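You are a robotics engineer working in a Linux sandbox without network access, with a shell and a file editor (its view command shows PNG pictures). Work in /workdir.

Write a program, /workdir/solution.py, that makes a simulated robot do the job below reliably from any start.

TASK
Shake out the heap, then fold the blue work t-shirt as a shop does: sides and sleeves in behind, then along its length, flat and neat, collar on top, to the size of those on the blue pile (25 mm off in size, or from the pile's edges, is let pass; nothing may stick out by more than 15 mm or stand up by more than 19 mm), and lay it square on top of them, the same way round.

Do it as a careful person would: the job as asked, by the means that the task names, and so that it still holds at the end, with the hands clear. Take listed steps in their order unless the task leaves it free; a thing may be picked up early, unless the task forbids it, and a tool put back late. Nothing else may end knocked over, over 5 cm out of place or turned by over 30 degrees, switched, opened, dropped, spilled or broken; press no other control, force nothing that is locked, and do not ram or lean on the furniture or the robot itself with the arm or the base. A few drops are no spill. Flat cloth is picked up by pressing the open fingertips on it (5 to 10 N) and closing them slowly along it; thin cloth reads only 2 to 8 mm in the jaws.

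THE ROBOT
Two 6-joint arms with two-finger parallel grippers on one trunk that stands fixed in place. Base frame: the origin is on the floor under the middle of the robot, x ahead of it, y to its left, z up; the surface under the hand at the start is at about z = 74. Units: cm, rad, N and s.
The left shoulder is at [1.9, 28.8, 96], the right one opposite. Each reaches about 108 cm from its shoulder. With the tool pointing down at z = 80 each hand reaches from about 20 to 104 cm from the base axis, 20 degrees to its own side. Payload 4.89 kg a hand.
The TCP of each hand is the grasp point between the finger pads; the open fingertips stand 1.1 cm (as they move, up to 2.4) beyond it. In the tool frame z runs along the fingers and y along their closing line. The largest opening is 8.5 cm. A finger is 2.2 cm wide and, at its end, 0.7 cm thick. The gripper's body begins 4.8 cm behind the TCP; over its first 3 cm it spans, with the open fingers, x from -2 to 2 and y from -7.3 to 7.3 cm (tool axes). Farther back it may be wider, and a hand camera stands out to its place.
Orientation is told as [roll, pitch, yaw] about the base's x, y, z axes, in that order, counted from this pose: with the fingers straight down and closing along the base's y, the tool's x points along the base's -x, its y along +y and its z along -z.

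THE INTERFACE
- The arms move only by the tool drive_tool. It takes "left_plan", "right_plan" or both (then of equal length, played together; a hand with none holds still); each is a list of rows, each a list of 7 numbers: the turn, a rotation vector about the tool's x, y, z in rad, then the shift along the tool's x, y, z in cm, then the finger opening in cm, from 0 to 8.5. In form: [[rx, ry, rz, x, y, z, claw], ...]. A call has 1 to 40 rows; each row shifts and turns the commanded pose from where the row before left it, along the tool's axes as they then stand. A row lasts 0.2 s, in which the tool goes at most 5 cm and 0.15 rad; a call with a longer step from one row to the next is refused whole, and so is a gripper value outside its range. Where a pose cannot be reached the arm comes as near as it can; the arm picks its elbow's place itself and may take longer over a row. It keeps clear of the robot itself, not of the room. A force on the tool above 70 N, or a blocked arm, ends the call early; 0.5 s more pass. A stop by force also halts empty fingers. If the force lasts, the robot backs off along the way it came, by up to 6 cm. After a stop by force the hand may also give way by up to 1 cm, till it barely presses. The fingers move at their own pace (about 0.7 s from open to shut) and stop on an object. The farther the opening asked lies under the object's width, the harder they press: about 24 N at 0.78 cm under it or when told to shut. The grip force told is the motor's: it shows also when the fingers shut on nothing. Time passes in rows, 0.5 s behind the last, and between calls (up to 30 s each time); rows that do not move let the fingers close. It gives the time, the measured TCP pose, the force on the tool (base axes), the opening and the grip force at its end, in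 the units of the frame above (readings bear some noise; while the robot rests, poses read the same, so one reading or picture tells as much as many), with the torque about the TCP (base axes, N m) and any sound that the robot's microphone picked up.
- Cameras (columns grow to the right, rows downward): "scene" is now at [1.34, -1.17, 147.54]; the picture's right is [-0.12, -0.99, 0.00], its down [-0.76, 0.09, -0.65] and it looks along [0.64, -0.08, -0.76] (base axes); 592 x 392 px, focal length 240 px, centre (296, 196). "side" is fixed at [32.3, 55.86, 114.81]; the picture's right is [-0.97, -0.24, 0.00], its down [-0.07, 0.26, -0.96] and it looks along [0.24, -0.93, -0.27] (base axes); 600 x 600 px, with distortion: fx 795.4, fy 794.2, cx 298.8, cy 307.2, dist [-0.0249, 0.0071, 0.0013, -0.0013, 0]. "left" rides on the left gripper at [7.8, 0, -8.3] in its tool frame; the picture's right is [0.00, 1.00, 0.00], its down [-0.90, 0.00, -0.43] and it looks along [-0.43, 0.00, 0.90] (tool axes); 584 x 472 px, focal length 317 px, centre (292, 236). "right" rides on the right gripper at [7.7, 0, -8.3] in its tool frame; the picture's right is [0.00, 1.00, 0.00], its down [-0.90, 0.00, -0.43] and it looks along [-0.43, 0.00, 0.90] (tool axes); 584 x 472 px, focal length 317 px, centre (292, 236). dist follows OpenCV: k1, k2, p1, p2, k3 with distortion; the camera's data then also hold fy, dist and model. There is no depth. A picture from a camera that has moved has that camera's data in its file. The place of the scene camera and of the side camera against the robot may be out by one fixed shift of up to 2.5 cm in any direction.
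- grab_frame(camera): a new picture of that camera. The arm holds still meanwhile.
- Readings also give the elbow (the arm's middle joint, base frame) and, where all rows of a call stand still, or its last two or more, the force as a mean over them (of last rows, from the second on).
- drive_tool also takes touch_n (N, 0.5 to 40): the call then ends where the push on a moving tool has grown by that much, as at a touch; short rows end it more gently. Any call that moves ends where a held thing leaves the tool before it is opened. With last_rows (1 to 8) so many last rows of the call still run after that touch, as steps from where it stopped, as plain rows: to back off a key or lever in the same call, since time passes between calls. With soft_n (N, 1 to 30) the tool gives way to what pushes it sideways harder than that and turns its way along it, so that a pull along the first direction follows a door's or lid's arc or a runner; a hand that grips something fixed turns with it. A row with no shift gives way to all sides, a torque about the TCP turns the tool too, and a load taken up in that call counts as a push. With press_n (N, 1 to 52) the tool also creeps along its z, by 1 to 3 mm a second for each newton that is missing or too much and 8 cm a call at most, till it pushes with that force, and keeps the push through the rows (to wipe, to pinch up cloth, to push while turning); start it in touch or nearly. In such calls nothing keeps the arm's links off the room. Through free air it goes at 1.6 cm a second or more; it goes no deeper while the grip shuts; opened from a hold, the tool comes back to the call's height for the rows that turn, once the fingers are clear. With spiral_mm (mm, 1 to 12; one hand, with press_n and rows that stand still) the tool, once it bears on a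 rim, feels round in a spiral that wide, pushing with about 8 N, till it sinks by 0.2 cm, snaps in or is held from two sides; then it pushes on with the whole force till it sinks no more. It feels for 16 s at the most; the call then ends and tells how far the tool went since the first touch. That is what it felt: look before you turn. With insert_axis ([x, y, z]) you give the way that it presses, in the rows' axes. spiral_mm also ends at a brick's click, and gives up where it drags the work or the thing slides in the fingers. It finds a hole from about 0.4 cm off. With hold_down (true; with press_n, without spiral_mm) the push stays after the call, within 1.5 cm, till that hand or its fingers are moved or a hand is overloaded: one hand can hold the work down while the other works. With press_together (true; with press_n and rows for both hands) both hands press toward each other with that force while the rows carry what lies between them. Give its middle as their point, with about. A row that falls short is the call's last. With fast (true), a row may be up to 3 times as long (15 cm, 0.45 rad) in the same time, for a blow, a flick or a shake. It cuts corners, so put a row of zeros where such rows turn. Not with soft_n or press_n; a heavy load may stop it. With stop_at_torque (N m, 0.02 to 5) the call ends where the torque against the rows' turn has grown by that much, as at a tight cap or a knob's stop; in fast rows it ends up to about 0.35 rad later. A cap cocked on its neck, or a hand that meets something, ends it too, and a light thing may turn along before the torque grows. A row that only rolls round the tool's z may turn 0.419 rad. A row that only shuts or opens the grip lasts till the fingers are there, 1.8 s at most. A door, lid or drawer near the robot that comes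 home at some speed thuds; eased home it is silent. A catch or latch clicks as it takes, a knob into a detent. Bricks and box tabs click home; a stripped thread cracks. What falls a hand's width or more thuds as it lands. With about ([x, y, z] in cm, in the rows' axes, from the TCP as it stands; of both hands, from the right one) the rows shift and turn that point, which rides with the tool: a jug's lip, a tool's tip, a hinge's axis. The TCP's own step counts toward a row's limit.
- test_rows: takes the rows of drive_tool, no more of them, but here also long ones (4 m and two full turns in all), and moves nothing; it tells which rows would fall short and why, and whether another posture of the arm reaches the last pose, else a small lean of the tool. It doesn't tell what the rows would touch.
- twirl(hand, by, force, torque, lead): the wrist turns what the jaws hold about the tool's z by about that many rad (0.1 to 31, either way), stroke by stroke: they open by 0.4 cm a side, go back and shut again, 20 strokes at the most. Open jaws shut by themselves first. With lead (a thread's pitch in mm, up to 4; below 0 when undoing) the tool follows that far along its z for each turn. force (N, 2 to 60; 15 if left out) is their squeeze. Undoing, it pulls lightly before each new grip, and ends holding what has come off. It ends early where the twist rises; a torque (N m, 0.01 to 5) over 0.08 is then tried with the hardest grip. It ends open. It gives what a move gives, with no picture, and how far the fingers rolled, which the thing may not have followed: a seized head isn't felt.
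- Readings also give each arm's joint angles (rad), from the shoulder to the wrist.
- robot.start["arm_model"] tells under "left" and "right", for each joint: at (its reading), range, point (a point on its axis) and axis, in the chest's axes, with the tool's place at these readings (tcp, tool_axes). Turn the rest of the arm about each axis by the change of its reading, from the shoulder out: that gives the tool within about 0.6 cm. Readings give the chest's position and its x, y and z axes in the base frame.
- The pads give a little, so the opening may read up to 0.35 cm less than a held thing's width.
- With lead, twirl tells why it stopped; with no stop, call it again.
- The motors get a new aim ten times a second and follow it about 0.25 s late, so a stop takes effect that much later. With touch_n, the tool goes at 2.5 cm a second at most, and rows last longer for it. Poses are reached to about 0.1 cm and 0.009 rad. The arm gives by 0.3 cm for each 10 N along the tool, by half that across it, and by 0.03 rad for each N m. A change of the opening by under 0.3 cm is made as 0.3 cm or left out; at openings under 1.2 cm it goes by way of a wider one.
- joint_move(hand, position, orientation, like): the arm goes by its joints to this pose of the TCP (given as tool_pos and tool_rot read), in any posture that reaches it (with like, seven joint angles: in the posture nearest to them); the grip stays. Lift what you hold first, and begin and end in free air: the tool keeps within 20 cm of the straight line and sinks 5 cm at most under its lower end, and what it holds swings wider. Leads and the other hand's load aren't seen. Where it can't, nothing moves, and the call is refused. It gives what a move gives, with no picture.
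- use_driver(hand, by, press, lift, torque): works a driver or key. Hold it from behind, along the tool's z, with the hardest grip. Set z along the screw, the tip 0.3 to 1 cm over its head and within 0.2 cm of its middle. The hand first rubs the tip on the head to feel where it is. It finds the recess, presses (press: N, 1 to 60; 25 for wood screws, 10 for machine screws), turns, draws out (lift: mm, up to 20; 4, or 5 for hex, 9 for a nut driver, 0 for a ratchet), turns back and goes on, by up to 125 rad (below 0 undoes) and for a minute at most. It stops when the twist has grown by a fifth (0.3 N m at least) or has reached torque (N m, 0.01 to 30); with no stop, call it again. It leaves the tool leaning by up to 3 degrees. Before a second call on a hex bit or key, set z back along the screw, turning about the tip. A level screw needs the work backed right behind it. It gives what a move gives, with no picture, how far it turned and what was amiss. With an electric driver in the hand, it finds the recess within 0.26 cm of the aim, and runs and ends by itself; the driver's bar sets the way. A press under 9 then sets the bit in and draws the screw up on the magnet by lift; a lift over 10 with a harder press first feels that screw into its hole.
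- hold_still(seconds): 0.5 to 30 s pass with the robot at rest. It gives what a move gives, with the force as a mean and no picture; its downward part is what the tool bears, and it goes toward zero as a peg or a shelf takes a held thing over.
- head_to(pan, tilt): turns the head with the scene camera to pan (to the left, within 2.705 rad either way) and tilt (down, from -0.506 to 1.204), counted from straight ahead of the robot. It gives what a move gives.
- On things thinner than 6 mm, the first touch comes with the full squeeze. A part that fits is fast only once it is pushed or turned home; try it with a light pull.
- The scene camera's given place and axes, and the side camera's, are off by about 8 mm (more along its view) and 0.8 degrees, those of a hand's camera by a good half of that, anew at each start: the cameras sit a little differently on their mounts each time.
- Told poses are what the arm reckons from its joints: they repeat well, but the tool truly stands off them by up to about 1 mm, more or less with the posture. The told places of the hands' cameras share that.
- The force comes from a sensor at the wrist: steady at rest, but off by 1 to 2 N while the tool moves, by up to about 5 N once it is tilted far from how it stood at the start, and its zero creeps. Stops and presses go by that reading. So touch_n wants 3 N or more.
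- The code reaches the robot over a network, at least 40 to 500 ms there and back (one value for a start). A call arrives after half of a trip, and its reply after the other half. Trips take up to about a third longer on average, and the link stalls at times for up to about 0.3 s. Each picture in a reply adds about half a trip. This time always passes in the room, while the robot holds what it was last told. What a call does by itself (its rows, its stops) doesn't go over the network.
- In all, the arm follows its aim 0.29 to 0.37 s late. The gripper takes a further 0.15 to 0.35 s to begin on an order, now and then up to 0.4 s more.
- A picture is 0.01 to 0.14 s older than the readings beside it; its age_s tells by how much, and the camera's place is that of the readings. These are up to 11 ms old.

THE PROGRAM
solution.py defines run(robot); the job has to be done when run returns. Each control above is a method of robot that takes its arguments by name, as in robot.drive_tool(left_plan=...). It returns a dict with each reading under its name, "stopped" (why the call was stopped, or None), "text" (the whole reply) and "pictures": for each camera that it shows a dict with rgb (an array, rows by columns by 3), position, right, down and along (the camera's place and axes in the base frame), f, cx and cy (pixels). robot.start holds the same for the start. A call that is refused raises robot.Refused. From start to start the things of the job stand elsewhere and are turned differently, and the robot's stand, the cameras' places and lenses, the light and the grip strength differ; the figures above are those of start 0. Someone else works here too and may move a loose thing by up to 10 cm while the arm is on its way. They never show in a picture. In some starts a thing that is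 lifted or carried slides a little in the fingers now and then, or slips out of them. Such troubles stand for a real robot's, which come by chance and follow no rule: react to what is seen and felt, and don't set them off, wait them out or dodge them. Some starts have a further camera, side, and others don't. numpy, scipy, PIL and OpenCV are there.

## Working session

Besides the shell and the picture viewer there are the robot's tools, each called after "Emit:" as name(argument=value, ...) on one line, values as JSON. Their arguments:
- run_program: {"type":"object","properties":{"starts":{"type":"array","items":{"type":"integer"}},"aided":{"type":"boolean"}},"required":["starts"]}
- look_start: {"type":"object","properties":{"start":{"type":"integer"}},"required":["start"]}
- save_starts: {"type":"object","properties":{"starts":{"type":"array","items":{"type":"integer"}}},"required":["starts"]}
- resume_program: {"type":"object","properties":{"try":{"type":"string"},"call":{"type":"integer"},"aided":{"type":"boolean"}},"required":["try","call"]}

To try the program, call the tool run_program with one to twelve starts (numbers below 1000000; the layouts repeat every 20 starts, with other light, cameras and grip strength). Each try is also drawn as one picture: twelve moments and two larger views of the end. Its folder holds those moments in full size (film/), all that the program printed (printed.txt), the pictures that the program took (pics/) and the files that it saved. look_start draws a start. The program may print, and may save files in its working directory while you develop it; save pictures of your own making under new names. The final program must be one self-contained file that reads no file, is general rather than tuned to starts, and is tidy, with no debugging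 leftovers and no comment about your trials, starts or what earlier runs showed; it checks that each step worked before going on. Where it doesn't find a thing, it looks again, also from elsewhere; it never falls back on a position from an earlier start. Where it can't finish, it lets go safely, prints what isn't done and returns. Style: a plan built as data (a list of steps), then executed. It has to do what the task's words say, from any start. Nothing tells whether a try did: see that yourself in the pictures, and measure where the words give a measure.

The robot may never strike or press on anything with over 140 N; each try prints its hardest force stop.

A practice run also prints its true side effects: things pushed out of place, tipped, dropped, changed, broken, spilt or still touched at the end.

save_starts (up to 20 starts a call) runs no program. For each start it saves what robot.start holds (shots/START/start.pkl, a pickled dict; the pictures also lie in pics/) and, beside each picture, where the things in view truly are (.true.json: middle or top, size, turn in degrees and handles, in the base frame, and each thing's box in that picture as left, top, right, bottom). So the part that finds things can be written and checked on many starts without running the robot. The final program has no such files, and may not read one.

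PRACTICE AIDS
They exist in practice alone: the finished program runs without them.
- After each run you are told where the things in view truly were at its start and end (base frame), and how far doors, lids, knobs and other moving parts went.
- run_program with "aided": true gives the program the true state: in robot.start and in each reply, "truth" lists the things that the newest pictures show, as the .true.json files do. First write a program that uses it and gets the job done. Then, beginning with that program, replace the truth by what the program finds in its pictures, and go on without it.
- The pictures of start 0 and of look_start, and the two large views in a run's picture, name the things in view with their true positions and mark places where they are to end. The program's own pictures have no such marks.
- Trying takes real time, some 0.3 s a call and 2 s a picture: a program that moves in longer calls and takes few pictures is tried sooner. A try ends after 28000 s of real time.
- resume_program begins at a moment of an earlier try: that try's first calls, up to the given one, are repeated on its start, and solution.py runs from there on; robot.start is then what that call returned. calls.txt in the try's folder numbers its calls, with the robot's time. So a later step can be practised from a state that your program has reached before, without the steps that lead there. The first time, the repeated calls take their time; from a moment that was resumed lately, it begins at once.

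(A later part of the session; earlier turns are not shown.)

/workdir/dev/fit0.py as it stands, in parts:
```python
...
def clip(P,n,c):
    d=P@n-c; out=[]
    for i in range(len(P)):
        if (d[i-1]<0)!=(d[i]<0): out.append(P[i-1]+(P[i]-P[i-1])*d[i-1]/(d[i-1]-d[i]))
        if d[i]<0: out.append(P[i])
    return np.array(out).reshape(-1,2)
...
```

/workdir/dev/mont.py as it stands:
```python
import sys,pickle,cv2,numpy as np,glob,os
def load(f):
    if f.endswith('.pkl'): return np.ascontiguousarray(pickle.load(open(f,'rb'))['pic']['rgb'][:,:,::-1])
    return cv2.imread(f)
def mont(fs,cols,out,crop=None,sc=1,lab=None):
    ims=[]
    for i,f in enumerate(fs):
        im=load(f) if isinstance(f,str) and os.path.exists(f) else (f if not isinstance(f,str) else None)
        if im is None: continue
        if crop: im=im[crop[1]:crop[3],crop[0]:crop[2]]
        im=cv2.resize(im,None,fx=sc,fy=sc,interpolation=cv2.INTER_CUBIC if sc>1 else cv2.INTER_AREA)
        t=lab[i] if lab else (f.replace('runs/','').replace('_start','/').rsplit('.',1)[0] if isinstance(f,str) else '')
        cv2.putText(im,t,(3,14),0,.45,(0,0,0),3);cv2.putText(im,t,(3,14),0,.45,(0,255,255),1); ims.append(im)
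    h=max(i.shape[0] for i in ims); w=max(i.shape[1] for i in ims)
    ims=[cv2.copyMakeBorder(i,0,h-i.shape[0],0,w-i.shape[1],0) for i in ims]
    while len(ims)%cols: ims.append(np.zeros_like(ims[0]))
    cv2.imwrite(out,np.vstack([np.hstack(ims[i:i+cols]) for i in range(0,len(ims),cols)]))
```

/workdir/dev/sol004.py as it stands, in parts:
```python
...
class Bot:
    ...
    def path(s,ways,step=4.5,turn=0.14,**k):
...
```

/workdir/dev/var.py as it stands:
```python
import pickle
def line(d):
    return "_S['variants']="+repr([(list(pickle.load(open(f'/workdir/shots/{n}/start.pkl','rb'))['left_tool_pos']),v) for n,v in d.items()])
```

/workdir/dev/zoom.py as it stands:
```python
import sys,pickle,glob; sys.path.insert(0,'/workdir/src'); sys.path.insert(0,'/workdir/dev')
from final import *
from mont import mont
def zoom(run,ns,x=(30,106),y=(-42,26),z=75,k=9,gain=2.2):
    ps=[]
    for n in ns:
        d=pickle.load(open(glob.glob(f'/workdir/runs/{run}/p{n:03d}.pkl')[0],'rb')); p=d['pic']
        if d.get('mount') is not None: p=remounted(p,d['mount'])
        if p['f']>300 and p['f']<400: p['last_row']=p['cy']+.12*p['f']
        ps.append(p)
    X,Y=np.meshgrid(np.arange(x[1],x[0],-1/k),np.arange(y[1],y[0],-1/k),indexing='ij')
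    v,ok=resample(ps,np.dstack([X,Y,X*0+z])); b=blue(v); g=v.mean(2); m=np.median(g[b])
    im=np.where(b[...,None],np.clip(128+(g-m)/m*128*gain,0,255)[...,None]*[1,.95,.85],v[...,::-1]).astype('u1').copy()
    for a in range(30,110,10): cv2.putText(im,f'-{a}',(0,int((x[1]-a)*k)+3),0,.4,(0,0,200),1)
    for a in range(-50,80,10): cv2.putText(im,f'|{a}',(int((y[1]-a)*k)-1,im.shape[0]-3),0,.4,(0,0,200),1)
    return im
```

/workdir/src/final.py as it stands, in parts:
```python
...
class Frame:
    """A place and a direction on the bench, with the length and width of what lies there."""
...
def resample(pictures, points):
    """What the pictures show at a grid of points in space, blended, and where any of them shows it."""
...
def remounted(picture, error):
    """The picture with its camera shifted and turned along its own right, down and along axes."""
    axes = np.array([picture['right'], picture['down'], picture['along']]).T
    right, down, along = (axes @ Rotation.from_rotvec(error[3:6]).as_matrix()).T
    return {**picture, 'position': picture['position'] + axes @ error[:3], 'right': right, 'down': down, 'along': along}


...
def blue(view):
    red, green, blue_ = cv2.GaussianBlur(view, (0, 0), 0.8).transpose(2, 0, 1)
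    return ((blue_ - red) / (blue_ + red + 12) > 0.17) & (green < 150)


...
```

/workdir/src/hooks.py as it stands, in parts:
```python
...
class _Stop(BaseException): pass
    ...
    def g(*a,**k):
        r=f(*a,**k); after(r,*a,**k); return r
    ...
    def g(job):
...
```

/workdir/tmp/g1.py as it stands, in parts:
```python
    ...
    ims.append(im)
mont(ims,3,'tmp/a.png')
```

```bash
cd /workdir; python - <<'E'
import sys; sys.path.insert(0,'dev')
from zoom import *
from mont import *
def inframe(run,ns,F,z,k=14,al=(-4,42),ac=(-20,20),gain=2.2):
    ps=[]
    for n in ns:
        d=pickle.load(open(f'/workdir/runs/{run}/p{n:03d}.pkl','rb')); p=d['pic']
        if d.get('mount') is not None: p=remounted(p,d['mount'])
        p['last_row']=p['cy']+.12*p['f']; ps.append(p)
    A,C=np.meshgrid(np.arange(al[0],al[1],1/k),np.arange(ac[0],ac[1],1/k),indexing='ij')
    P=F.origin+np.dstack([A,C])@F.axes
    v,ok=resample(ps,np.dstack([P,A*0+z])); b=blue(v); g=v.mean(2); m=np.median(g[b])
    im=np.where(b[...,None],np.clip(128+(g-m)/m*128*gain,0,255)[...,None]*[1,.95,.85],v[...,::-1]).astype('u1').copy()
    for a in range(0,al[1],5): cv2.putText(im,f'-{a}',(0,int((a-al[0])*k)+3),0,.4,(0,0,200),1)
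    for a in range(-15,20,5): cv2.putText(im,f'|{a}',(int((a-ac[0])*k)-1,im.shape[0]-3),0,.4,(0,0,200),1)
    return im
P=Frame(np.array([78.2,49.2]),np.radians(197))
a=inframe('014_start4',(26,28),P,77.7); b=inframe('015_start4',(29,31),P,80.6); c=inframe('015_start4',(29,),P,80.6); d=inframe('015_start4',(31,),P,80.6)
mont([a,b,c],3,'tmp/a.png')
import inspect
open('dev/zoom.py','a').write('''
def inframe(run,ns,F,z,k=14,al=(-4,42),ac=(-20,20),gain=2.2):
    ps=[]
    for n in ns:
        d=pickle.load(open(f'/workdir/runs/{run}/p{n:03d}.pkl','rb')); p=d['pic']
        if d.get('mount') is not None: p=remounted(p,d['mount'])
        p['last_row']=p['cy']+.12*p['f']; ps.append(p)
    A,C=np.meshgrid(np.arange(al[0],al[1],1/k),np.arange(ac[0],ac[1],1/k),indexing='ij')
    P=F.origin+np.dstack([A,C])@F.axes
    v,ok=resample(ps,np.dstack([P,A*0+z])); b=blue(v); g=v.mean(2); m=np.median(g[b])
    im=np.where(b[...,None],np.clip(128+(g-m)/m*128*gain,0,255)[...,None]*[1,.95,.85],v[...,::-1]).astype('u1').copy()
    for a in range(0,al[1],5): cv2.putText(im,f'-{a}',(0,int((a-al[0])*k)+3),0,.4,(0,0,200),1)
    for a in range(-15,20,5): cv2.putText(im,f'|{a}',(int((a-ac[0])*k)-1,im.shape[0]-3),0,.4,(0,0,200),1)
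    return im
''')
E
```

```text
(no output)
```

View /workdir/tmp/a.png

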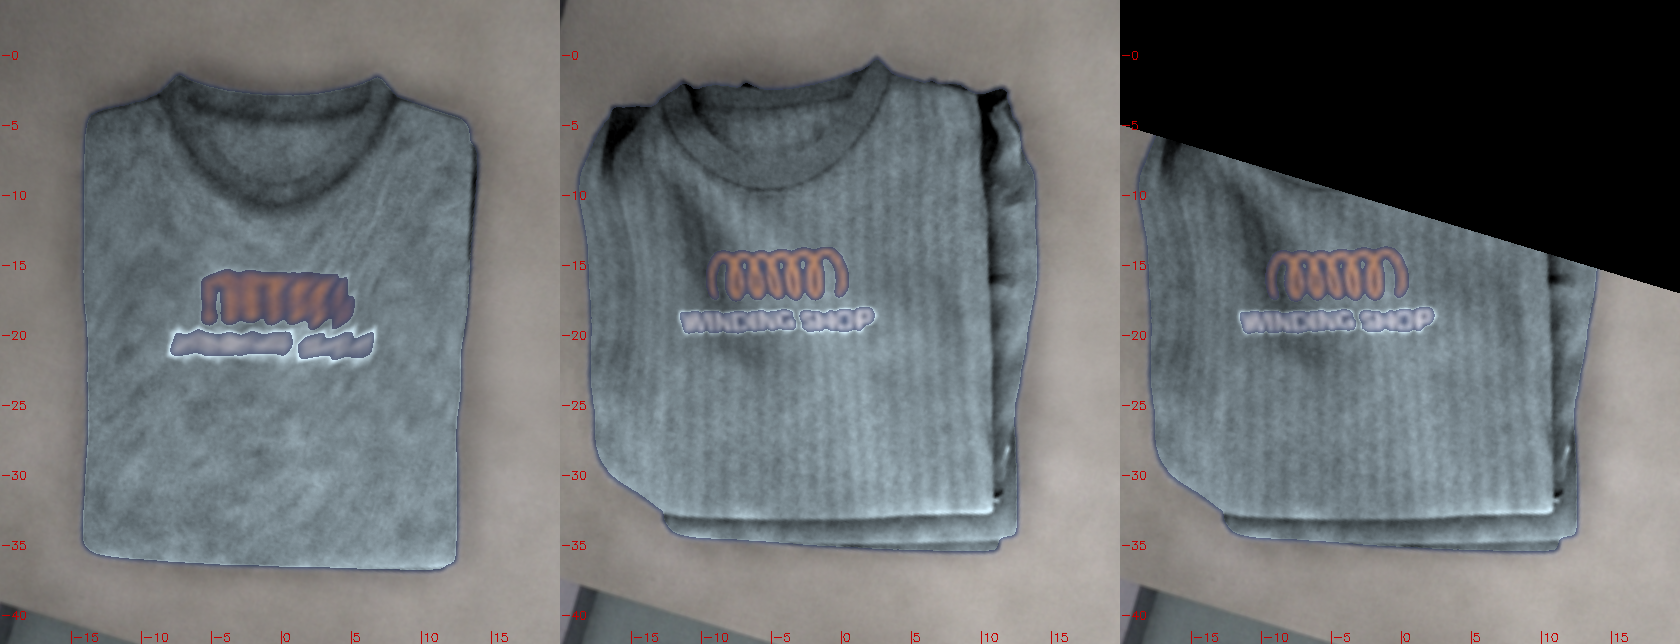

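```bash
cd /workdir; python - <<'E'
import json,glob
for n in range(20):
    fs=sorted(glob.glob(f'shots/{n}/pics/*scene*.true.json'))
    d=json.load(open(fs[0])); d=d if isinstance(d,list) else d.get('things',d)
    print(n,[(t['centre'],t.get('size'),t.get('yaw'),t.get('foot_top_z')) for t in d if 'folded' in t['name']], [t['name'] for t in d if 'shirt' not in t['name']])
E
cat runs/015_start4/texts.txt | head -30 | cut -c1-600; ls runs/015_start4/film
```

```text
0 [([55.9, 43.6, 76.9], [28.6, 37.2, 2.0], -93.0, [76.0, 77.9]), ([56.4, 42.4, 74.9], [28.6, 37.2, 2.0], -95.0, [73.6, 76.2])] []
1 [([59.3, 45.2, 76.9], [28.6, 37.2, 2.0], -81.0, [76.0, 77.9]), ([59.8, 45.4, 74.9], [28.6, 37.2, 2.0], -84.0, [73.6, 76.2])] []
2 [([59.3, 40.5, 76.9], [28.6, 37.2, 2.0], -91.0, [76.0, 77.9]), ([59.9, 39.5, 74.9], [28.6, 37.2, 2.0], -94.0, [73.6, 76.2])] []
3 [([59.7, 42.6, 76.9], [28.6, 37.2, 2.0], -108.0, [76.0, 77.9]), ([59.7, 42.7, 74.9], [28.6, 37.2, 2.0], -111.0, [73.6, 76.2])] []
4 [] []
5 [([55.9, 41.7, 76.9], [28.6, 37.2, 2.0], -83.0, [76.0, 77.9]), ([56.4, 41.6, 74.9], [28.6, 37.2, 2.0], -86.0, [73.6, 76.2])] []
6 [([58.5, 43.1, 76.9], [28.6, 37.2, 2.0], -95.0, [76.0, 77.9]), ([58.9, 41.7, 74.9], [28.6, 37.2, 2.0], -98.0, [73.6, 76.2])] []
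7 [([55.9, 40.7, 76.9], [28.6, 37.2, 2.0], -85.0, [76.0, 77.9]), ([56.4, 40.4, 74.9], [28.6, 37.2, 2.0], -88.0, [73.6, 76.2])] []
8 [([57.0, 40.7, 76.9], [28.6, 37.2, 2.0], -85.0, [76.0, 77.9]), ([57.5, 40.5, 74.9], [28.6, 37.2, 2.0], -87.0, [73.6, 76.2])] []
9 [([59.5, 42.0, 76.9], [28.6, 37.2, 2.0], -79.0, [76.0, 77.9]), ([60.0, 42.0, 74.9], [28.6, 37.2, 2.0], -82.0, [73.6, 76.2])] []
10 [([59.9, 41.9, 76.9], [28.6, 37.2, 2.0], -76.0, [76.0, 77.9]), ([60.3, 41.6, 74.9], [28.6, 37.2, 2.0], -79.0, [73.6, 76.2])] []
11 [([58.3, 42.4, 76.9], [28.6, 37.2, 2.0], -95.0, [76.0, 77.9]), ([58.8, 41.1, 74.9], [28.6, 37.2, 2.0], -98.0, [73.6, 76.2])] []
12 [([58.3, 43.2, 76.9], [28.6, 37.2, 2.0], -92.0, [76.0, 77.9]), ([58.9, 42.1, 74.9], [28.6, 37.2, 2.0], -94.0, [73.6, 76.2])] []
13 [([58.1, 44.8, 76.9], [28.6, 37.2, 2.0], -82.0, [76.0, 77.9])] []
14 [([57.1, 41.7, 76.9], [28.6, 37.2, 2.0], -84.0, [76.0, 77.9]), ([57.6, 41.4, 74.9], [28.6, 37.2, 2.0], -87.0, [73.6, 76.2])] []
15 [([58.0, 42.0, 76.9], [28.6, 37.2, 2.0], -83.0, [76.0, 77.9]), ([58.5, 41.9, 74.9], [28.6, 37.2, 2.0], -86.0, [73.6, 76.2])] []
16 [([60.2, 44.1, 76.9], [28.6, 37.2, 2.0], -78.0, [76.0, 77.9]), ([60.6, 44.0, 74.9], [28.6, 37.2, 2.0], -80.0, [73.6, 76.2])] []
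17 [([57.4, 42.8, 76.9], [28.6, 37.2, 2.0], -88.0, [76.0, 77.9]), ([58.0, 42.1, 74.9], [28.6, 37.2, 2.0], -91.0, [73.6, 76.2])] []
18 [([59.3, 43.8, 76.9], [28.6, 37.2, 2.0], -82.0, [76.0, 77.9])] []
19 [([60.7, 44.8, 76.9], [28.6, 37.2, 2.0], -108.0, [76.0, 77.9]), ([60.7, 44.8, 74.9], [28.6, 37.2, 2.0], -111.0, [73.6, 76.2])] []
#1 drive_tool t: 294.6
left_tool_pos: [58.06, -9.06, 115.81]
left_tool_rot: [-0.054, 0.172, -0.011]
left_wrist_force: [0.0, -0.2, -0.2]
left_ft_torque: [0.02, -0.01, -0.01]
left_grip_width: 8.53
left_gripper_force: 0.0
left_joint angles: [0.545, 0.674, 0.0, 0.597, 1.148, 1.436, 0.532]
left_elbow: [28.28, 27.69, 129.21]
right_tool_pos: [38.09, -38.01, 132.07]
right_tool_rot: [-0.002, 0.007, 0.002]
right_wrist_force: [-0.1, 0.1, 0.1]
right_ft_torque: [0.0, -0.02, 0.0]
right_grip_width: 4.05
right_gripper_force: 0.1
right_joint angles: [-0.3, -0.335, 0.0, 1.365, 1.025, 1.574, -0.302]
right_elbow: [-7.2, -37.2, 136.12]
left joints allow a turn about the tool's z of: [3.491, -2.443]
right joints allow a turn about the tool's z of: [3.316, -2.618]
chest position: [-0.02, -0.03, 96.01]
chest axes: [[1.0, -0.0003, 0.0], [0.0003, 1.0, 0.0002], [0.0, -0.0002, 1.0]]
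head pan, tilt: [0.002, 0.799]
#3 drive_tool t: 297.1
left_tool_pos: [62.98, -8.9, 120.08]
left_tool_rot: [-0.007, -0.272, 0.003]
left_wrist_force: [0.6, -0.5, -0.1]
left_ft_torque: [0.05, 0.08, 0.04]
left_grip_width: 8.53
left_gripper_force: 0.0
left_joint angles: [0.6, 0.555, 0.0, 0.784, 1.571, 1.717, 0.585]
00_0s.png
01_38s.png
02_94s.png
03_151s.png
04_226s.png
05_301s.png
06_341s.png
07_362s.png
08_370s.png
09_374s.png
10_382s.png
11_393s.png
```

View /workdir/start0/pics/000_scene.png

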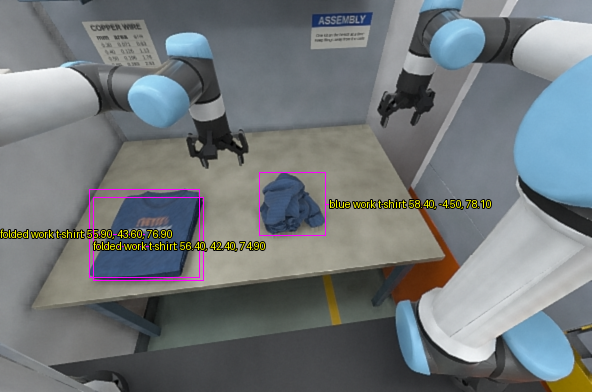

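```bash
cd /workdir; sed -n '/^def fold_length/,/^def let_go/p' tmp/c_job_014.py; cat tmp/b14.py; for s in 1 3 4 7 11; do echo == $s; head -1 runs/014_start$s/log.txt; sed -n '/STEP fold_length/,$p' runs/014_start$s/log.txt | grep -v '^  neck' | cut -c1-170 | head -34; done
```

```text
def fold_length(job):
    """Carries the hem up to the shoulders, with the fingers tipped inward so that the sides stay turned in."""
    arms, shirt, cloth, T = job.arms, job.shirt, job.cloth, TUNE
    across = {h: SIDE[h] * (edge(shirt, cloth, shirt.length - 3, SIDE[h]) - T['inset']) for h in HANDS}
    along = {h: far_end(shirt, cloth, across[h] * 0.85) - T['bite'] for h in HANDS}
    pinch(arms, {h: (shirt.at(along[h], across[h]), shirt.angle - SIDE[h] * T['yaw0']) for h in HANDS}, z=BENCH_Z + 0.2, opening=4.5)
    fold, start = job.pile.length + T['fold'], {h: arms.state(h) for h in HANDS}

    def way(turn):
        aims, part = {'step': 6}, turn / np.pi
        for h in HANDS:
            reach, lean = along[h] - fold, np.array([T['lean1'][0], -SIDE[h] * T['lean1'][1]]) @ shirt.axes
            aims[h] = tips_at(shirt.at(fold + reach * np.cos(turn), across[h]), BENCH_Z + T['high'] * reach * np.sin(turn) + T['end_z'] * part,
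                              start[h][4:6] * (1 - part) + lean * part, yaw=start[h][3] * (1 - part) + (shirt.angle - SIDE[h] * T['yaw1']) * part)
        return aims

    arms.move([way(turn) for turn in np.linspace(0, np.pi, 9)[1:]])
    expect(all(arms.holds(h) for h in HANDS), 'the hem has slipped from a hand')
    outward = {h: to(by=[*(np.array([-T['stroke'][0], SIDE[h] * T['stroke'][1]]) @ shirt.axes), 0.5]) for h in HANDS}
    arms.move([each(claw=3.5), {**outward, 'rows': 2}, each(by=[0, 0, 12], lean=(0, 0))])
    _, cloth = survey(job, BENCH_Z + 1.5)
    job.shirt, misfit = collar_frame(cloth, shirt.angle)
    expect(abs(job.shirt.length - job.pile.length) < 3 and abs(job.shirt.width - job.pile.width) < 3,
           'the folded shirt is not the size of the pile')


def lay_on_pile(job):
    """Takes all layers at the shoulders, swings the folded shirt face up and lays it on the pile."""
    arms, shirt, along = job.arms, job.shirt, TUNE['t_along']
    look_at_pile(job)
    pile, drop, top = job.pile, shirt.length - along, job.pile_z + FINGERTIP
    points = {h: shirt.at(along, SIDE[h] * (edge(shirt, job.cloth, along + 1, SIDE[h]) - TUNE['t_inset'])) for h in HANDS}
    pinch_pair(arms, points, shirt.at(shirt.length), z=BENCH_Z + 0.6, opening=TUNE['t_open'], force=9)
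    span, end = size(points['left'] - points['right']), along + (pile.length - shirt.length) / 2

    def lift(along, z, spin=0.5):
        return arms.abreast(shirt.at(along), z, span, shirt.angle, spin * np.pi, step=6)

    def lay(along, up, spin=0.5, step=4):
        way = arms.abreast(pile.at(along), top + up, span, nearest_angle(pile.angle + np.pi, 0), spin * np.pi, step=step)
        way['right']['lean'] = (0, 0.4)         # keeps its wrist away from the left arm
        return way

    arms.move([lift(along + 2, BENCH_Z + 8, 0.85), lift(along + 12, BENCH_Z + 21, 0.65),
               lift(shirt.length - 6, BENCH_Z + drop + 1), lift(shirt.length - 6, top + drop + 5),
               lay(end + drop + 1, drop + 4, step=6), {'rows': 7}])
    arms.move([lay(end + drop + 0.5, drop - 1), lay(end + 0.6 * drop, 0.75 * drop), lay(end + 0.25 * drop, 0.38 * drop, 0.25),
               lay(end + 2, 4, 0), lay(end, 1.3, 0, step=2)])
    outward = {h: to(by=[*(-3 * SIDE[h] * left_of(heading(pile.angle))), 0.4]) for h in HANDS}
    arms.move([each(claw=4.5), {**outward, 'rows': 2}, each(by=[-3, 0, 12])])
    look_down(arms, pile.at(pile.length / 2), (0.02, 0.5))


def let_go(job):
import sys; sys.path.insert(0,'/workdir/dev')
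from var import line
A=dict(inset=3.0,yaw0=0,yaw1=3.14,lean1=(0,.55),end_z=2.0,stroke=(0,2))
B=dict(inset=4.4,bite=1.1,yaw0=0,yaw1=0,lean1=(.5,0),end_z=1.6,stroke=(3,0))
C=dict(inset=5.0)
T1=dict(t_along=7.4); T2=dict(t_along=6.4); T3=dict(t_along=7.0,t_inset=3.2,t_open=5)
print(line({0:{**C,**T1},1:{**C,**T2},2:{**C,**T3},3:{**A,**T2},4:{**B,**T2},5:{**C,**T2,'inset':5.8},6:{**A,**T1},7:{**B,**T3},8:{**C,**T1,'inset':4.2},9:{**C,**T3,'inset':5.8},10:{**A,**T3},11:{**B,**T1}}))
== 1
VARIANT {'inset': 5.0, 't_along': 6.4}
STEP fold_length F(33.2,-7.8,2.8deg,69.0x27.7)
  pinch (left,right) (([100.4,4.1],-1.15),([100.8,-12.9],1.25))
#124 t=285.1 dt=3.4 n=12 r=12 |[100.1,5.2,77.2] w=4.53 F=[2,1,-3] |[100.4,-13.6,77.4] w=4.53 F=[-1,0,0] 
#125 t=292.4 dt=7.3 n=8 r=163 |[100.9,4.0,76.7] w=0.4 F=[1,3,9] |[100.8,-12.8,76.8] w=0.33 F=[-2,1,9] 
#126 t=296.6 dt=4.2 n=16 r=69 |[38.5,1.7,77.5] w=0.4 F=[2,0,0] |[39.8,-16.3,77.5] w=0.28 F=[0,1,1] 
#127 t=299.2 dt=2.6 n=5 r=34 |[35.5,1.5,90.1] w=3.48 F=[0,0,0] |[36.8,-16.3,90.0] w=3.48 F=[0,0,0] 
#128 t=301.9 dt=2.7 n=5 r=5 |[58.7,-9.0,115.9] w=8.53 F=[0,0,-1] |[38.0,-38.1,132.0] w=4.0 F=[0,1,-1] 
#129 pic left [80.0,[[37.6,-1.7,74.6],[37.5,-15.6,76.7],[46.7,-12.8,75.2],[47.3,-6.5,75.1]],[36.3,-8.9,74.2],0.28]
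#130 t=304.1 dt=2.2 n=2 r=3 |[62.9,-9.0,120.0] w=8.53 F=[0,0,0] |[38.1,-38.0,132.1] w=4.0 F=[0,1,0] 
  collar (F(34.7,-7.7,3.3deg,34.8x28.8),0.37) ((13.4,13.9),(14.5,14.0),(14.4,14.4),(14.3,14.5),(14.0,14.3))
#132 t=306.4 dt=2.3 n=6 r=4 |[52.6,22.0,86.5] w=8.53 F=[2,1,-3] |[38.1,-38.1,132.0] w=4.0 F=[0,0,0] 
#134 t=308.1 dt=1.7 n=3 r=2 |[52.8,21.7,111.6] w=8.53 F=[1,2,-3] |[38.1,-38.0,132.0] w=4.0 F=[-1,0,0] 
STEP lay_on_pile F(34.7,-7.7,3.3deg,34.8x28.8)
#135 t=310.8 dt=2.7 n=6 r=4 |[63.2,45.4,115.2] w=8.53 F=[-1,0,0] |[38.0,-37.9,132.1] w=4.0 F=[0,1,0] 
#137 t=312.9 dt=2.1 n=2 r=2 |[67.8,45.2,118.1] w=8.53 F=[0,0,0] |[37.9,-38.0,132.1] w=4.0 F=[0,0,0] 
  collar (F(77.1,47.8,188.0deg,35.7x27.4),0.46) ((14.0,14.0),(13.8,13.9),(13.5,13.6),(13.3,13.2),(13.4,13.1))
  pile F(77.1,47.8,188.0deg,35.7x27.4) 77.91
  pinch (left,right) (([40.4,4.4],-3.08),([41.8,-19.1],3.2))
#139 t=317.8 dt=4.9 n=15 r=29 |[40.7,4.4,77.0] w=6.05 F=[0,0,1] |[41.8,-19.2,77.1] w=6.0 F=[-1,0,2] 
#140 t=322.2 dt=4.4 n=8 r=79 |[40.7,4.4,77.1] w=0.75 F=[-1,-2,8] |[41.9,-19.2,77.3] w=0.8 F=[0,1,10] 
#141 t=328.4 dt=6.2 n=26 r=129 |[39.6,54.3,112.4] w=0.68 F=[0,-2,0] |[43.0,31.3,112.0] w=0.68 F=[-1,2,-2] 
#142 t=332.4 dt=4.0 n=15 r=85 |[68.6,58.4,81.7] w=0.68 F=[-3,-11,4] |[71.8,35.4,81.9] w=0.72 F=[-2,10,1] 
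#143 t=336.4 dt=4.0 n=5 r=68 |[65.1,61.6,94.1] w=4.47 F=[-2,-2,2] |[69.3,32.3,94.1] w=4.47 F=[-1,0,-1] 
#144 t=339.4 dt=3.0 n=8 r=15 |[63.1,45.3,115.2] w=8.47 F=[-1,0,0] |[37.8,-37.8,132.2] w=4.0 F=[0,1,0] 
#145 pic left [84.0,[[56.9,67.2,78.8],[74.8,51.1,81.6],[65.8,45.2,79.4],[56.7,53.7,78.4]],[67.4,51.5,82.6],0.24]
#146 t=340.7 dt=1.3 n=2 r=2 |[67.7,45.4,118.2] w=8.47 F=[0,0,0] |[38.0,-38.0,132.0] w=4.0 F=[0,0,0] 
#148 t=342.0 dt=1.3 n=2 r=2 |[63.3,45.3,115.2] w=8.47 F=[0,0,1] |[38.0,-38.0,132.0] w=4.0 F=[-1,0,0] 
#150 t=343.2 dt=1.2 n=2 r=1 |[67.7,45.3,118.0] w=8.47 F=[0,0,0] |[38.0,-38.0,132.1] w=4.0 F=[0,0,0] 
#152 t=346.1 dt=2.9 n=6 r=4 |[59.7,15.4,85.0] w=8.47 F=[-2,-2,2] |[38.0,-38.0,132.1] w=4.0 F=[-1,0,0] 
#154 t=347.8 dt=1.7 n=2 r=2 |[59.7,15.5,100.1] w=8.47 F=[-3,-2,3] |[38.0,-38.0,132.1] w=4.0 F=[0,0,-1] 
#155 t=350.7 dt=2.9 n=7 r=4 |[45.7,31.8,85.3] w=1.95 F=[0,0,0] |[38.0,-38.0,132.1] w=4.0 F=[0,0,0] 
#156 t=354.3 dt=3.6 n=6 r=15 |[45.7,31.8,80.1] w=2.0 F=[-2,0,5] |[38.0,-38.1,132.1] w=4.0 F=[0,1,0] stopped in row 6 (left hand): the force on the tool changed by as much
#157 t=355.5 dt=1.2 n=1 r=11 |[45.8,31.9,88.9] w=1.95 F=[0,0,-1] |[38.1,-38.0,132.0] w=4.0 F=[0,1,-1] 
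#158 pic left [84.0,[[56.9,67.2,78.8],[74.8,51.1,81.6],[65.8,45.1,79.3],[56.6,53.7,78.4]],[67.4,51.5,82.5],0.24]
== 3
VARIANT {'inset': 3.0, 'yaw0': 0, 'yaw1': 3.14, 'lean1': (0, 0.55), 'end_z': 2.0, 'stroke': (0, 2), 't_along': 6.4}
STEP fold_length F(32.8,-8.5,4.2deg,69.0x28.9)
  pinch (left,right) (([99.8,7.1],0.07),([100.3,-13.9],0.07))
#112 t=247.5 dt=3.6 n=12 r=11 |[99.4,6.9,77.4] w=4.51 F=[0,-1,0] |[100.0,-14.3,77.1] w=4.51 F=[0,1,1] 
#113 t=251.1 dt=3.6 n=8 r=46 |[100.2,6.7,76.9] w=0.66 F=[0,-5,8] |[100.4,-14.1,77.0] w=0.59 F=[0,4,8] 
#114 t=255.2 dt=4.1 n=16 r=76 |[38.9,4.0,77.9] w=0.49 F=[-1,-2,1] |[41.5,-19.5,78.0] w=0.53 F=[0,3,0] 
#115 t=257.7 dt=2.5 n=5 r=38 |[38.7,6.0,90.3] w=3.46 F=[0,-1,0] |[41.6,-21.6,90.4] w=3.53 F=[-1,0,0] 
#116 t=260.7 dt=3.0 n=10 r=6 |[58.6,-9.1,115.9] w=8.5 F=[0,0,0] |[37.9,-37.8,132.1] w=3.99 F=[0,0,1] 
#117 pic left [79.1,[[36.6,6.6,75.4],[41.3,-22.5,75.0],[45.0,-10.2,75.3],[48.9,-8.2,76.7]],[35.4,-8.4,74.2],0.31]
#118 t=262.2 dt=1.5 n=2 r=2 |[62.8,-9.0,120.3] w=8.5 F=[0,-1,0] |[38.0,-38.0,132.0] w=3.99 F=[0,1,0] 
  collar (F(33.5,-7.5,2.2deg,35.5x32.3),0.23) ((15.3,15.5),(16.3,16.2),(16.4,15.9),(15.7,15.6),(15.4,14.6))
SETBACK fold_length the folded shirt is not the size of the pile
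#120 t=264.5 dt=2.3 n=6 r=3 |[51.4,21.7,86.5] w=8.5 F=[0,0,0] |[38.0,-38.0,132.0] w=3.99 F=[0,0,0] 
#122 t=266.1 dt=1.6 n=3 r=2 |[51.4,21.6,111.4] w=8.5 F=[-1,0,0] |[38.0,-38.0,132.0] w=3.99 F=[0,0,0] 
STEP lay_on_pile F(33.5,-7.5,2.2deg,35.5x32.3)
#123 t=268.1 dt=2.0 n=6 r=3 |[63.6,42.5,115.0] w=8.5 F=[0,0,0] |[38.0,-38.0,132.0] w=3.99 F=[-1,0,1] 
#125 t=269.4 dt=1.3 n=2 r=2 |[68.0,42.6,118.2] w=8.5 F=[0,0,0] |[38.0,-38.0,132.0] w=3.99 F=[0,0,1] 
  collar (F(76.7,37.0,162.0deg,35.8x27.5),0.46) ((14.2,14.0),(13.9,13.9),(13.6,13.6),(13.2,13.2),(13.3,13.4))
  pile F(76.7,37.0,162.0deg,35.8x27.5) 77.81
  pinch (left,right) (([39.4,6.4],-3.1),([40.5,-21.8],3.18))
#127 t=273.6 dt=4.2 n=15 r=19 |[39.8,6.4,76.9] w=6.05 F=[0,-1,1] |[40.4,-22.0,77.2] w=5.98 F=[0,0,1] 
#128 t=276.6 dt=3.0 n=8 r=61 |[39.9,6.3,77.0] w=0.88 F=[-1,-2,10] |[40.4,-21.9,77.0] w=0.59 F=[0,1,8] 
#129 t=283.1 dt=6.5 n=28 r=172 |[46.2,61.7,113.3] w=0.77 F=[0,-4,-2] |[37.8,35.1,112.6] w=0.53 F=[1,4,-1] 
#130 t=287.1 dt=4.0 n=15 r=87 |[74.8,52.5,81.5] w=0.66 F=[-3,-4,1] |[66.2,25.7,81.7] w=0.53 F=[1,6,-1] 
#131 t=290.2 dt=3.1 n=5 r=54 |[72.8,55.4,93.8] w=4.48 F=[0,0,0] |[62.1,22.7,93.8] w=4.51 F=[0,1,-1] 
#132 t=293.5 dt=3.3 n=7 r=10 |[63.5,42.6,115.3] w=8.47 F=[0,1,0] |[38.2,-38.0,132.1] w=3.99 F=[-1,0,0] 
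#133 pic left [82.2,[[80.0,53.1,76.7],[66.3,26.7,80.3],[59.0,43.8,78.4],[58.8,54.4,78.8]],[73.9,40.9,79.5],0.3]
#134 t=294.8 dt=1.3 n=2 r=2 |[67.9,42.6,118.1] w=8.47 F=[0,-1,0] |[38.0,-38.0,132.0] w=3.99 F=[0,0,0] 
#136 t=296.1 dt=1.3 n=2 r=2 |[63.5,42.5,115.3] w=8.47 F=[1,1,1] |[37.9,-38.0,132.0] w=3.99 F=[0,0,0] 
#138 t=298.3 dt=2.2 n=2 r=3 |[68.0,42.4,118.0] w=8.47 F=[0,0,0] |[38.0,-38.0,132.0] w=3.99 F=[-1,0,-1] 
#140 t=300.4 dt=2.1 n=6 r=3 |[59.7,15.4,85.0] w=8.47 F=[2,0,-2] |[38.0,-38.0,132.0] w=3.99 F=[0,0,0] 
#142 t=301.9 dt=1.5 n=2 r=2 |[59.7,15.4,100.0] w=8.47 F=[1,-1,-1] |[38.0,-38.0,132.0] w=3.99 F=[0,0,0] 
#143 t=304.4 dt=2.5 n=7 r=4 |[41.5,36.6,85.4] w=2.03 F=[0,0,0] |[38.0,-38.0,132.0] w=3.99 F=[0,1,0] 
#144 t=307.6 dt=3.2 n=6 r=28 |[41.5,36.6,80.4] w=2.03 F=[0,0,0] |[38.0,-38.0,132.0] w=3.99 F=[-1,0,1] stopped in row 6 (left hand): the force on the tool changed by as mu
#145 t=308.8 dt=1.2 n=1 r=15 |[41.5,36.6,89.4] w=2.03 F=[0,0,-1] |[38.0,-38.1,132.0] w=3.99 F=[-1,0,0] 
== 4
VARIANT {'inset': 4.4, 'bite': 1.1, 'yaw0': 0, 'yaw1': 0, 'lean1': (0.5, 0), 'end_z': 1.6, 'stroke': (3, 0), 't_along': 6.4}
STEP fold_length F(33.9,-8.9,3.4deg,68.7x28.4)
  pinch (left,right) (([100.6,3.7],0.06),([102.1,-14.2],0.06))
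#124 t=301.0 dt=3.8 n=12 r=12 |[99.6,3.6,77.3] w=4.53 F=[1,-1,1] |[101.6,-14.5,77.4] w=4.55 F=[0,2,0] 
#125 t=308.5 dt=7.5 n=8 r=103 |[100.5,3.6,77.0] w=0.55 F=[0,-3,8] |[102.1,-14.4,77.0] w=0.65 F=[0,4,8] 
#126 t=312.9 dt=4.4 n=16 r=76 |[39.9,-0.0,77.9] w=0.28 F=[2,-1,8] |[40.5,-17.8,77.7] w=0.65 F=[2,1,11] 
#127 t=318.1 dt=5.2 n=5 r=81 |[36.9,-0.1,90.3] w=3.48 F=[0,0,-1] |[37.6,-17.9,89.8] w=3.52 F=[0,0,0] 
#128 t=320.4 dt=2.3 n=5 r=3 |[58.5,-9.1,116.0] w=8.53 F=[-1,0,0] |[38.2,-37.8,132.1] w=4.05 F=[0,0,0] 
#129 pic left [78.6,[[39.5,-3.1,76.6],[33.4,-13.8,74.3],[46.8,-14.2,75.0],[45.5,-4.5,75.5]],[36.1,-9.2,74.2],0.27]
#130 t=322.0 dt=1.6 n=2 r=2 |[62.8,-9.0,120.1] w=8.53 F=[0,0,0] |[38.0,-38.0,132.0] w=4.05 F=[0,0,0] 
  collar (F(34.2,-8.0,0.9deg,33.3x28.3),0.42) ((13.5,14.1),(13.9,14.1),(14.0,14.0),(13.9,13.8),(14.1,13.9))
#132 t=324.6 dt=2.6 n=6 r=3 |[52.6,20.8,86.4] w=8.53 F=[0,0,0] |[38.0,-38.0,132.0] w=4.05 F=[1,0,0] 
#134 t=326.6 dt=2.0 n=3 r=2 |[52.6,20.7,111.3] w=8.53 F=[-1,0,-1] |[38.0,-38.0,131.9] w=4.05 F=[0,0,0] 
STEP lay_on_pile F(34.2,-8.0,0.9deg,33.3x28.3)
#135 t=328.7 dt=2.1 n=6 r=3 |[64.2,44.0,115.1] w=8.53 F=[-1,0,0] |[38.0,-38.0,132.0] w=4.05 F=[0,0,0] 
#137 t=330.3 dt=1.6 n=2 r=2 |[68.5,44.2,118.1] w=8.53 F=[0,0,0] |[38.0,-38.0,132.0] w=4.05 F=[0,0,0] 
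  collar (F(78.2,49.2,197.0deg,36.3x27.3),0.46) ((13.9,13.9),(13.8,13.8),(13.6,13.5),(13.4,13.2),(13.4,13.3))
  pile F(78.2,49.2,197.0deg,36.3x27.3) 77.65
  pinch (left,right) (([40.5,3.7],-3.13),([40.8,-20.3],3.16))
#139 t=334.8 dt=4.5 n=15 r=16 |[40.8,3.8,77.1] w=6.05 F=[0,-1,3] |[40.8,-20.4,77.2] w=6.05 F=[0,0,1] 
#140 t=342.6 dt=7.8 n=8 r=132 |[40.8,3.7,77.1] w=0.72 F=[-1,-2,10] |[40.9,-20.2,77.3] w=0.75 F=[1,3,8] 
#141 t=348.9 dt=6.3 n=25 r=88 |[40.4,50.1,110.9] w=0.6 F=[1,-3,-1] |[47.6,27.4,110.3] w=0.72 F=[1,4,0] 
#142 t=353.4 dt=4.5 n=15 r=59 |[67.1,58.2,81.9] w=0.68 F=[-1,-11,11] |[73.9,35.7,81.5] w=0.72 F=[-1,12,2] 
#143 t=357.6 dt=4.2 n=5 r=67 |[63.1,61.3,93.8] w=4.47 F=[0,0,0] |[72.1,32.7,93.8] w=4.53 F=[2,3,0] 
#144 t=361.6 dt=4.0 n=8 r=5 |[64.6,44.0,115.1] w=8.53 F=[-1,0,-1] |[37.8,-38.0,131.9] w=4.0 F=[1,0,0] 
#145 pic left [83.6,[[71.7,52.5,80.9],[77.4,44.2,78.1],[68.0,39.4,79.5],[64.2,50.5,80.2]],[69.3,48.6,80.0],0.25]
#146 t=364.0 dt=2.4 n=2 r=3 |[69.2,43.8,118.1] w=8.53 F=[0,0,0] |[38.1,-38.0,132.0] w=4.0 F=[0,0,0] 
#148 t=365.6 dt=1.6 n=2 r=1 |[64.5,43.9,115.3] w=8.53 F=[-1,0,0] |[38.0,-38.1,132.0] w=4.0 F=[0,0,0] 
#150 t=367.4 dt=1.8 n=2 r=2 |[69.1,43.9,118.0] w=8.53 F=[0,0,0] |[38.1,-38.0,132.0] w=4.0 F=[0,0,0] 
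#152 t=369.8 dt=2.4 n=6 r=3 |[61.0,15.4,84.9] w=8.53 F=[1,-2,0] |[38.1,-38.0,132.0] w=4.0 F=[0,0,0] 
#154 t=372.9 dt=3.1 n=2 r=2 |[60.8,15.4,99.9] w=8.53 F=[1,-2,0] |[38.1,-38.0,132.0] w=4.0 F=[0,0,0] 
#155 t=375.6 dt=2.7 n=7 r=2 |[49.2,28.7,85.1] w=1.95 F=[0,0,0] |[38.1,-37.9,132.0] w=4.0 F=[1,0,0] 
#156 t=379.5 dt=3.9 n=6 r=13 |[49.2,28.6,80.0] w=1.95 F=[-1,0,5] |[38.1,-38.0,132.0] w=4.0 F=[0,0,0] stopped in row 6 (left hand): the force on the tool changed by as muc
#157 t=381.1 dt=1.6 n=1 r=4 |[49.1,28.7,88.9] w=1.95 F=[0,0,-1] |[38.1,-38.0,132.0] w=4.0 F=[0,0,0] 
#159 t=383.5 dt=2.4 n=3 r=2 |[45.9,39.3,85.1] w=1.95 F=[0,0,0] |[38.1,-38.0,132.0] w=4.0 F=[0,0,0] 
== 7
VARIANT {'inset': 4.4, 'bite': 1.1, 'yaw0': 0, 'yaw1': 0, 'lean1': (0.5, 0), 'end_z': 1.6, 'stroke': (3, 0), 't_along': 7.0, 't_inset': 3.2, 't_open': 5}
STEP fold_length F(34.7,-8.8,2.2deg,68.2x29.2)
  pinch (left,right) (([101.8,3.2],0.04),([102.5,-15.3],0.04))
#112 t=304.5 dt=4.7 n=12 r=16 |[100.5,3.2,77.2] w=4.53 F=[0,0,3] |[101.8,-15.4,77.2] w=4.55 F=[0,1,1] 
#113 t=309.8 dt=5.3 n=8 r=95 |[101.4,3.1,76.8] w=0.21 F=[-1,0,7] |[102.1,-15.4,77.1] w=0.71 F=[-1,1,7] 
#114 t=314.8 dt=5.0 n=16 r=96 |[39.9,0.7,77.8] w=0.21 F=[2,0,4] |[40.8,-17.6,77.9] w=0.69 F=[0,0,8] 
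#115 t=319.4 dt=4.6 n=5 r=82 |[36.9,0.6,90.1] w=3.52 F=[0,0,0] |[37.7,-17.8,90.1] w=3.47 F=[0,-1,0] 
#116 t=322.3 dt=2.9 n=5 r=4 |[58.7,-9.1,115.8] w=8.49 F=[-1,0,0] |[38.2,-37.8,132.1] w=4.0 F=[0,-1,0] 
#117 pic left [79.1,[[38.0,-2.5,77.2],[37.8,-14.7,77.4],[47.3,-8.8,74.9],[48.8,-7.2,75.1]],[36.3,-8.8,74.2],0.28]
#118 t=324.6 dt=2.3 n=2 r=2 |[62.8,-8.9,120.2] w=8.49 F=[1,0,1] |[38.0,-37.9,132.1] w=4.0 F=[0,-1,0] 
  collar (F(34.7,-8.1,0.7deg,32.9x29.8),0.43) ((15.2,14.5),(14.7,15.1),(14.6,14.9),(14.5,14.7),(14.5,14.8))
#120 t=328.0 dt=3.4 n=6 r=4 |[53.0,20.9,86.4] w=8.49 F=[-4,0,3] |[38.0,-37.9,132.1] w=4.0 F=[1,0,1] 
#122 t=331.1 dt=3.1 n=3 r=3 |[53.0,20.6,111.4] w=8.49 F=[-4,-1,3] |[38.0,-37.9,132.1] w=4.0 F=[0,0,0] 
STEP lay_on_pile F(34.7,-8.1,0.7deg,32.9x29.8)
#123 t=333.4 dt=2.3 n=6 r=3 |[59.6,40.5,115.2] w=8.49 F=[-1,1,-1] |[38.0,-38.0,132.0] w=4.0 F=[-1,-1,1] 
#125 t=335.6 dt=2.2 n=2 r=2 |[64.2,40.6,118.1] w=8.49 F=[0,0,0] |[38.0,-38.0,131.9] w=4.0 F=[0,-1,1] 
  collar (F(73.6,42.2,185.0deg,35.5x27.1),0.5) ((14.0,13.6),(13.8,13.6),(13.5,13.3),(13.2,13.1),(13.2,13.1))
  pile F(73.6,42.2,185.0deg,35.5x27.1) 77.83
  pinch (left,right) (([41.5,4.5],-3.13),([41.8,-19.3],3.15))
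#127 t=340.7 dt=5.1 n=15 r=16 |[42.0,4.6,77.2] w=4.99 F=[0,0,1] |[42.1,-19.2,77.5] w=4.99 F=[0,-2,1] 
#128 t=346.0 dt=5.3 n=8 r=78 |[42.0,4.5,76.8] w=0.69 F=[1,-2,10] |[42.2,-19.2,77.2] w=0.71 F=[1,2,8] 
#129 t=353.6 dt=7.6 n=25 r=113 |[37.7,50.9,110.0] w=0.6 F=[1,-2,-2] |[39.6,27.3,109.6] w=0.69 F=[0,2,0] 
#130 t=359.3 dt=5.7 n=15 r=88 |[64.2,53.3,81.6] w=0.64 F=[-3,-7,3] |[66.4,29.7,81.7] w=0.69 F=[0,7,1] 
#131 t=364.4 dt=5.1 n=5 r=77 |[60.8,56.4,93.9] w=4.53 F=[1,1,-1] |[63.7,26.7,94.0] w=4.49 F=[1,0,1] 
#132 t=368.6 dt=4.2 n=8 r=8 |[59.7,40.7,115.2] w=8.51 F=[-1,1,-1] |[38.0,-38.0,132.0] w=3.96 F=[0,0,1] 
#133 pic left [84.8,[[65.9,51.1,80.5],[70.3,46.9,78.7],[45.7,49.5,79.8],[52.8,53.0,83.0]],[56.1,47.4,81.9],0.23]
#134 t=370.9 dt=2.3 n=2 r=2 |[64.2,40.6,118.1] w=8.51 F=[0,0,0] |[38.1,-38.0,132.0] w=3.96 F=[1,0,1] 
#136 t=373.1 dt=2.2 n=2 r=2 |[59.7,40.8,115.3] w=8.51 F=[-1,1,-1] |[38.0,-38.0,132.0] w=3.96 F=[0,-1,1] 
#138 t=375.4 dt=2.3 n=2 r=2 |[64.1,40.7,118.0] w=8.51 F=[1,0,0] |[38.0,-38.0,132.0] w=3.96 F=[0,0,1] 
#140 t=378.4 dt=3.0 n=6 r=3 |[56.2,15.4,85.0] w=8.51 F=[1,3,-3] |[38.0,-38.0,132.0] w=3.96 F=[0,-1,1] 
#142 t=382.2 dt=3.8 n=2 r=2 |[56.2,15.5,100.0] w=8.51 F=[2,4,-2] |[38.0,-38.0,131.9] w=3.96 F=[1,-1,1] 
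#143 t=384.7 dt=2.5 n=7 r=3 |[41.7,28.4,85.3] w=2.05 F=[0,0,0] |[38.0,-38.0,131.9] w=3.96 F=[0,-1,-1] 
#144 t=389.8 dt=5.1 n=6 r=16 |[41.6,28.4,80.1] w=2.07 F=[0,-1,4] |[38.0,-38.0,132.0] w=3.96 F=[-1,-2,-1] stopped in row 6 (left hand): the force on the tool changed by as
#145 t=392.4 dt=2.6 n=1 r=10 |[41.6,28.3,88.9] w=2.05 F=[0,0,0] |[38.0,-38.0,132.0] w=3.96 F=[0,-1,0] 
#146 pic left [84.8,[[65.9,51.1,80.5],[70.3,46.9,78.7],[45.7,49.5,79.8],[52.8,52.9,83.0]],[56.1,47.4,81.9],0.23]
== 11
VARIANT {'inset': 4.4, 'bite': 1.1, 'yaw0': 0, 'yaw1': 0, 'lean1': (0.5, 0), 'end_z': 1.6, 'stroke': (3, 0), 't_along': 7.4}
STEP fold_length F(35.1,-12.0,6.8deg,68.9x29.4)
  pinch (left,right) (([101.5,5.1],0.12),([103.0,-13.0],0.12))
#112 t=278.9 dt=4.0 n=12 r=10 |[100.3,5.2,77.2] w=4.53 F=[0,1,0] |[102.3,-12.9,77.5] w=4.5 F=[-1,0,0] 
#113 t=286.7 dt=7.8 n=8 r=125 |[101.2,5.1,76.9] w=0.68 F=[-1,-1,7] |[103.3,-12.9,76.8] w=0.0 F=[-2,0,8] 
SETBACK fold_length a pinch has caught no cloth
#114 t=290.0 dt=3.3 n=9 r=70 |[101.3,5.1,82.3] w=0.68 F=[-1,0,0] |[38.1,-38.1,131.6] w=4.0 F=[-1,0,-2] 
#115 t=295.4 dt=5.4 n=15 r=89 |[74.0,-12.0,82.1] w=0.59 F=[0,0,0] |[38.2,-38.1,131.6] w=4.0 F=[-1,0,-1] 
#116 t=298.0 dt=2.6 n=3 r=30 |[73.9,-11.9,94.1] w=4.53 F=[0,0,0] |[38.2,-38.1,131.6] w=4.5 F=[-1,0,-1] 
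#117 t=302.0 dt=4.0 n=8 r=6 |[38.0,46.0,132.0] w=4.0 F=[0,0,0] |[38.0,-38.1,132.0] w=4.0 F=[-1,0,-1] 
CAP
```

```bash
cd /workdir; python - <<'E'
import sys; sys.path.insert(0,'dev')
from mont import *
r='015_start4'
def g(f):
    im=load(f); return np.clip(255*(im/255.)**.75*1.15,0,255).astype('u1')
fs=[f'runs/{r}/s{n:03d}_{h}.jpg' for h in ('left','right') for n in (6,7,20,21)]
mont([g(f) for f in fs],4,'tmp/a.png',crop=(100,130,490,472),sc=1.3,lab=[f[-14:] for f in fs])
E
```

```text
(no output)
```

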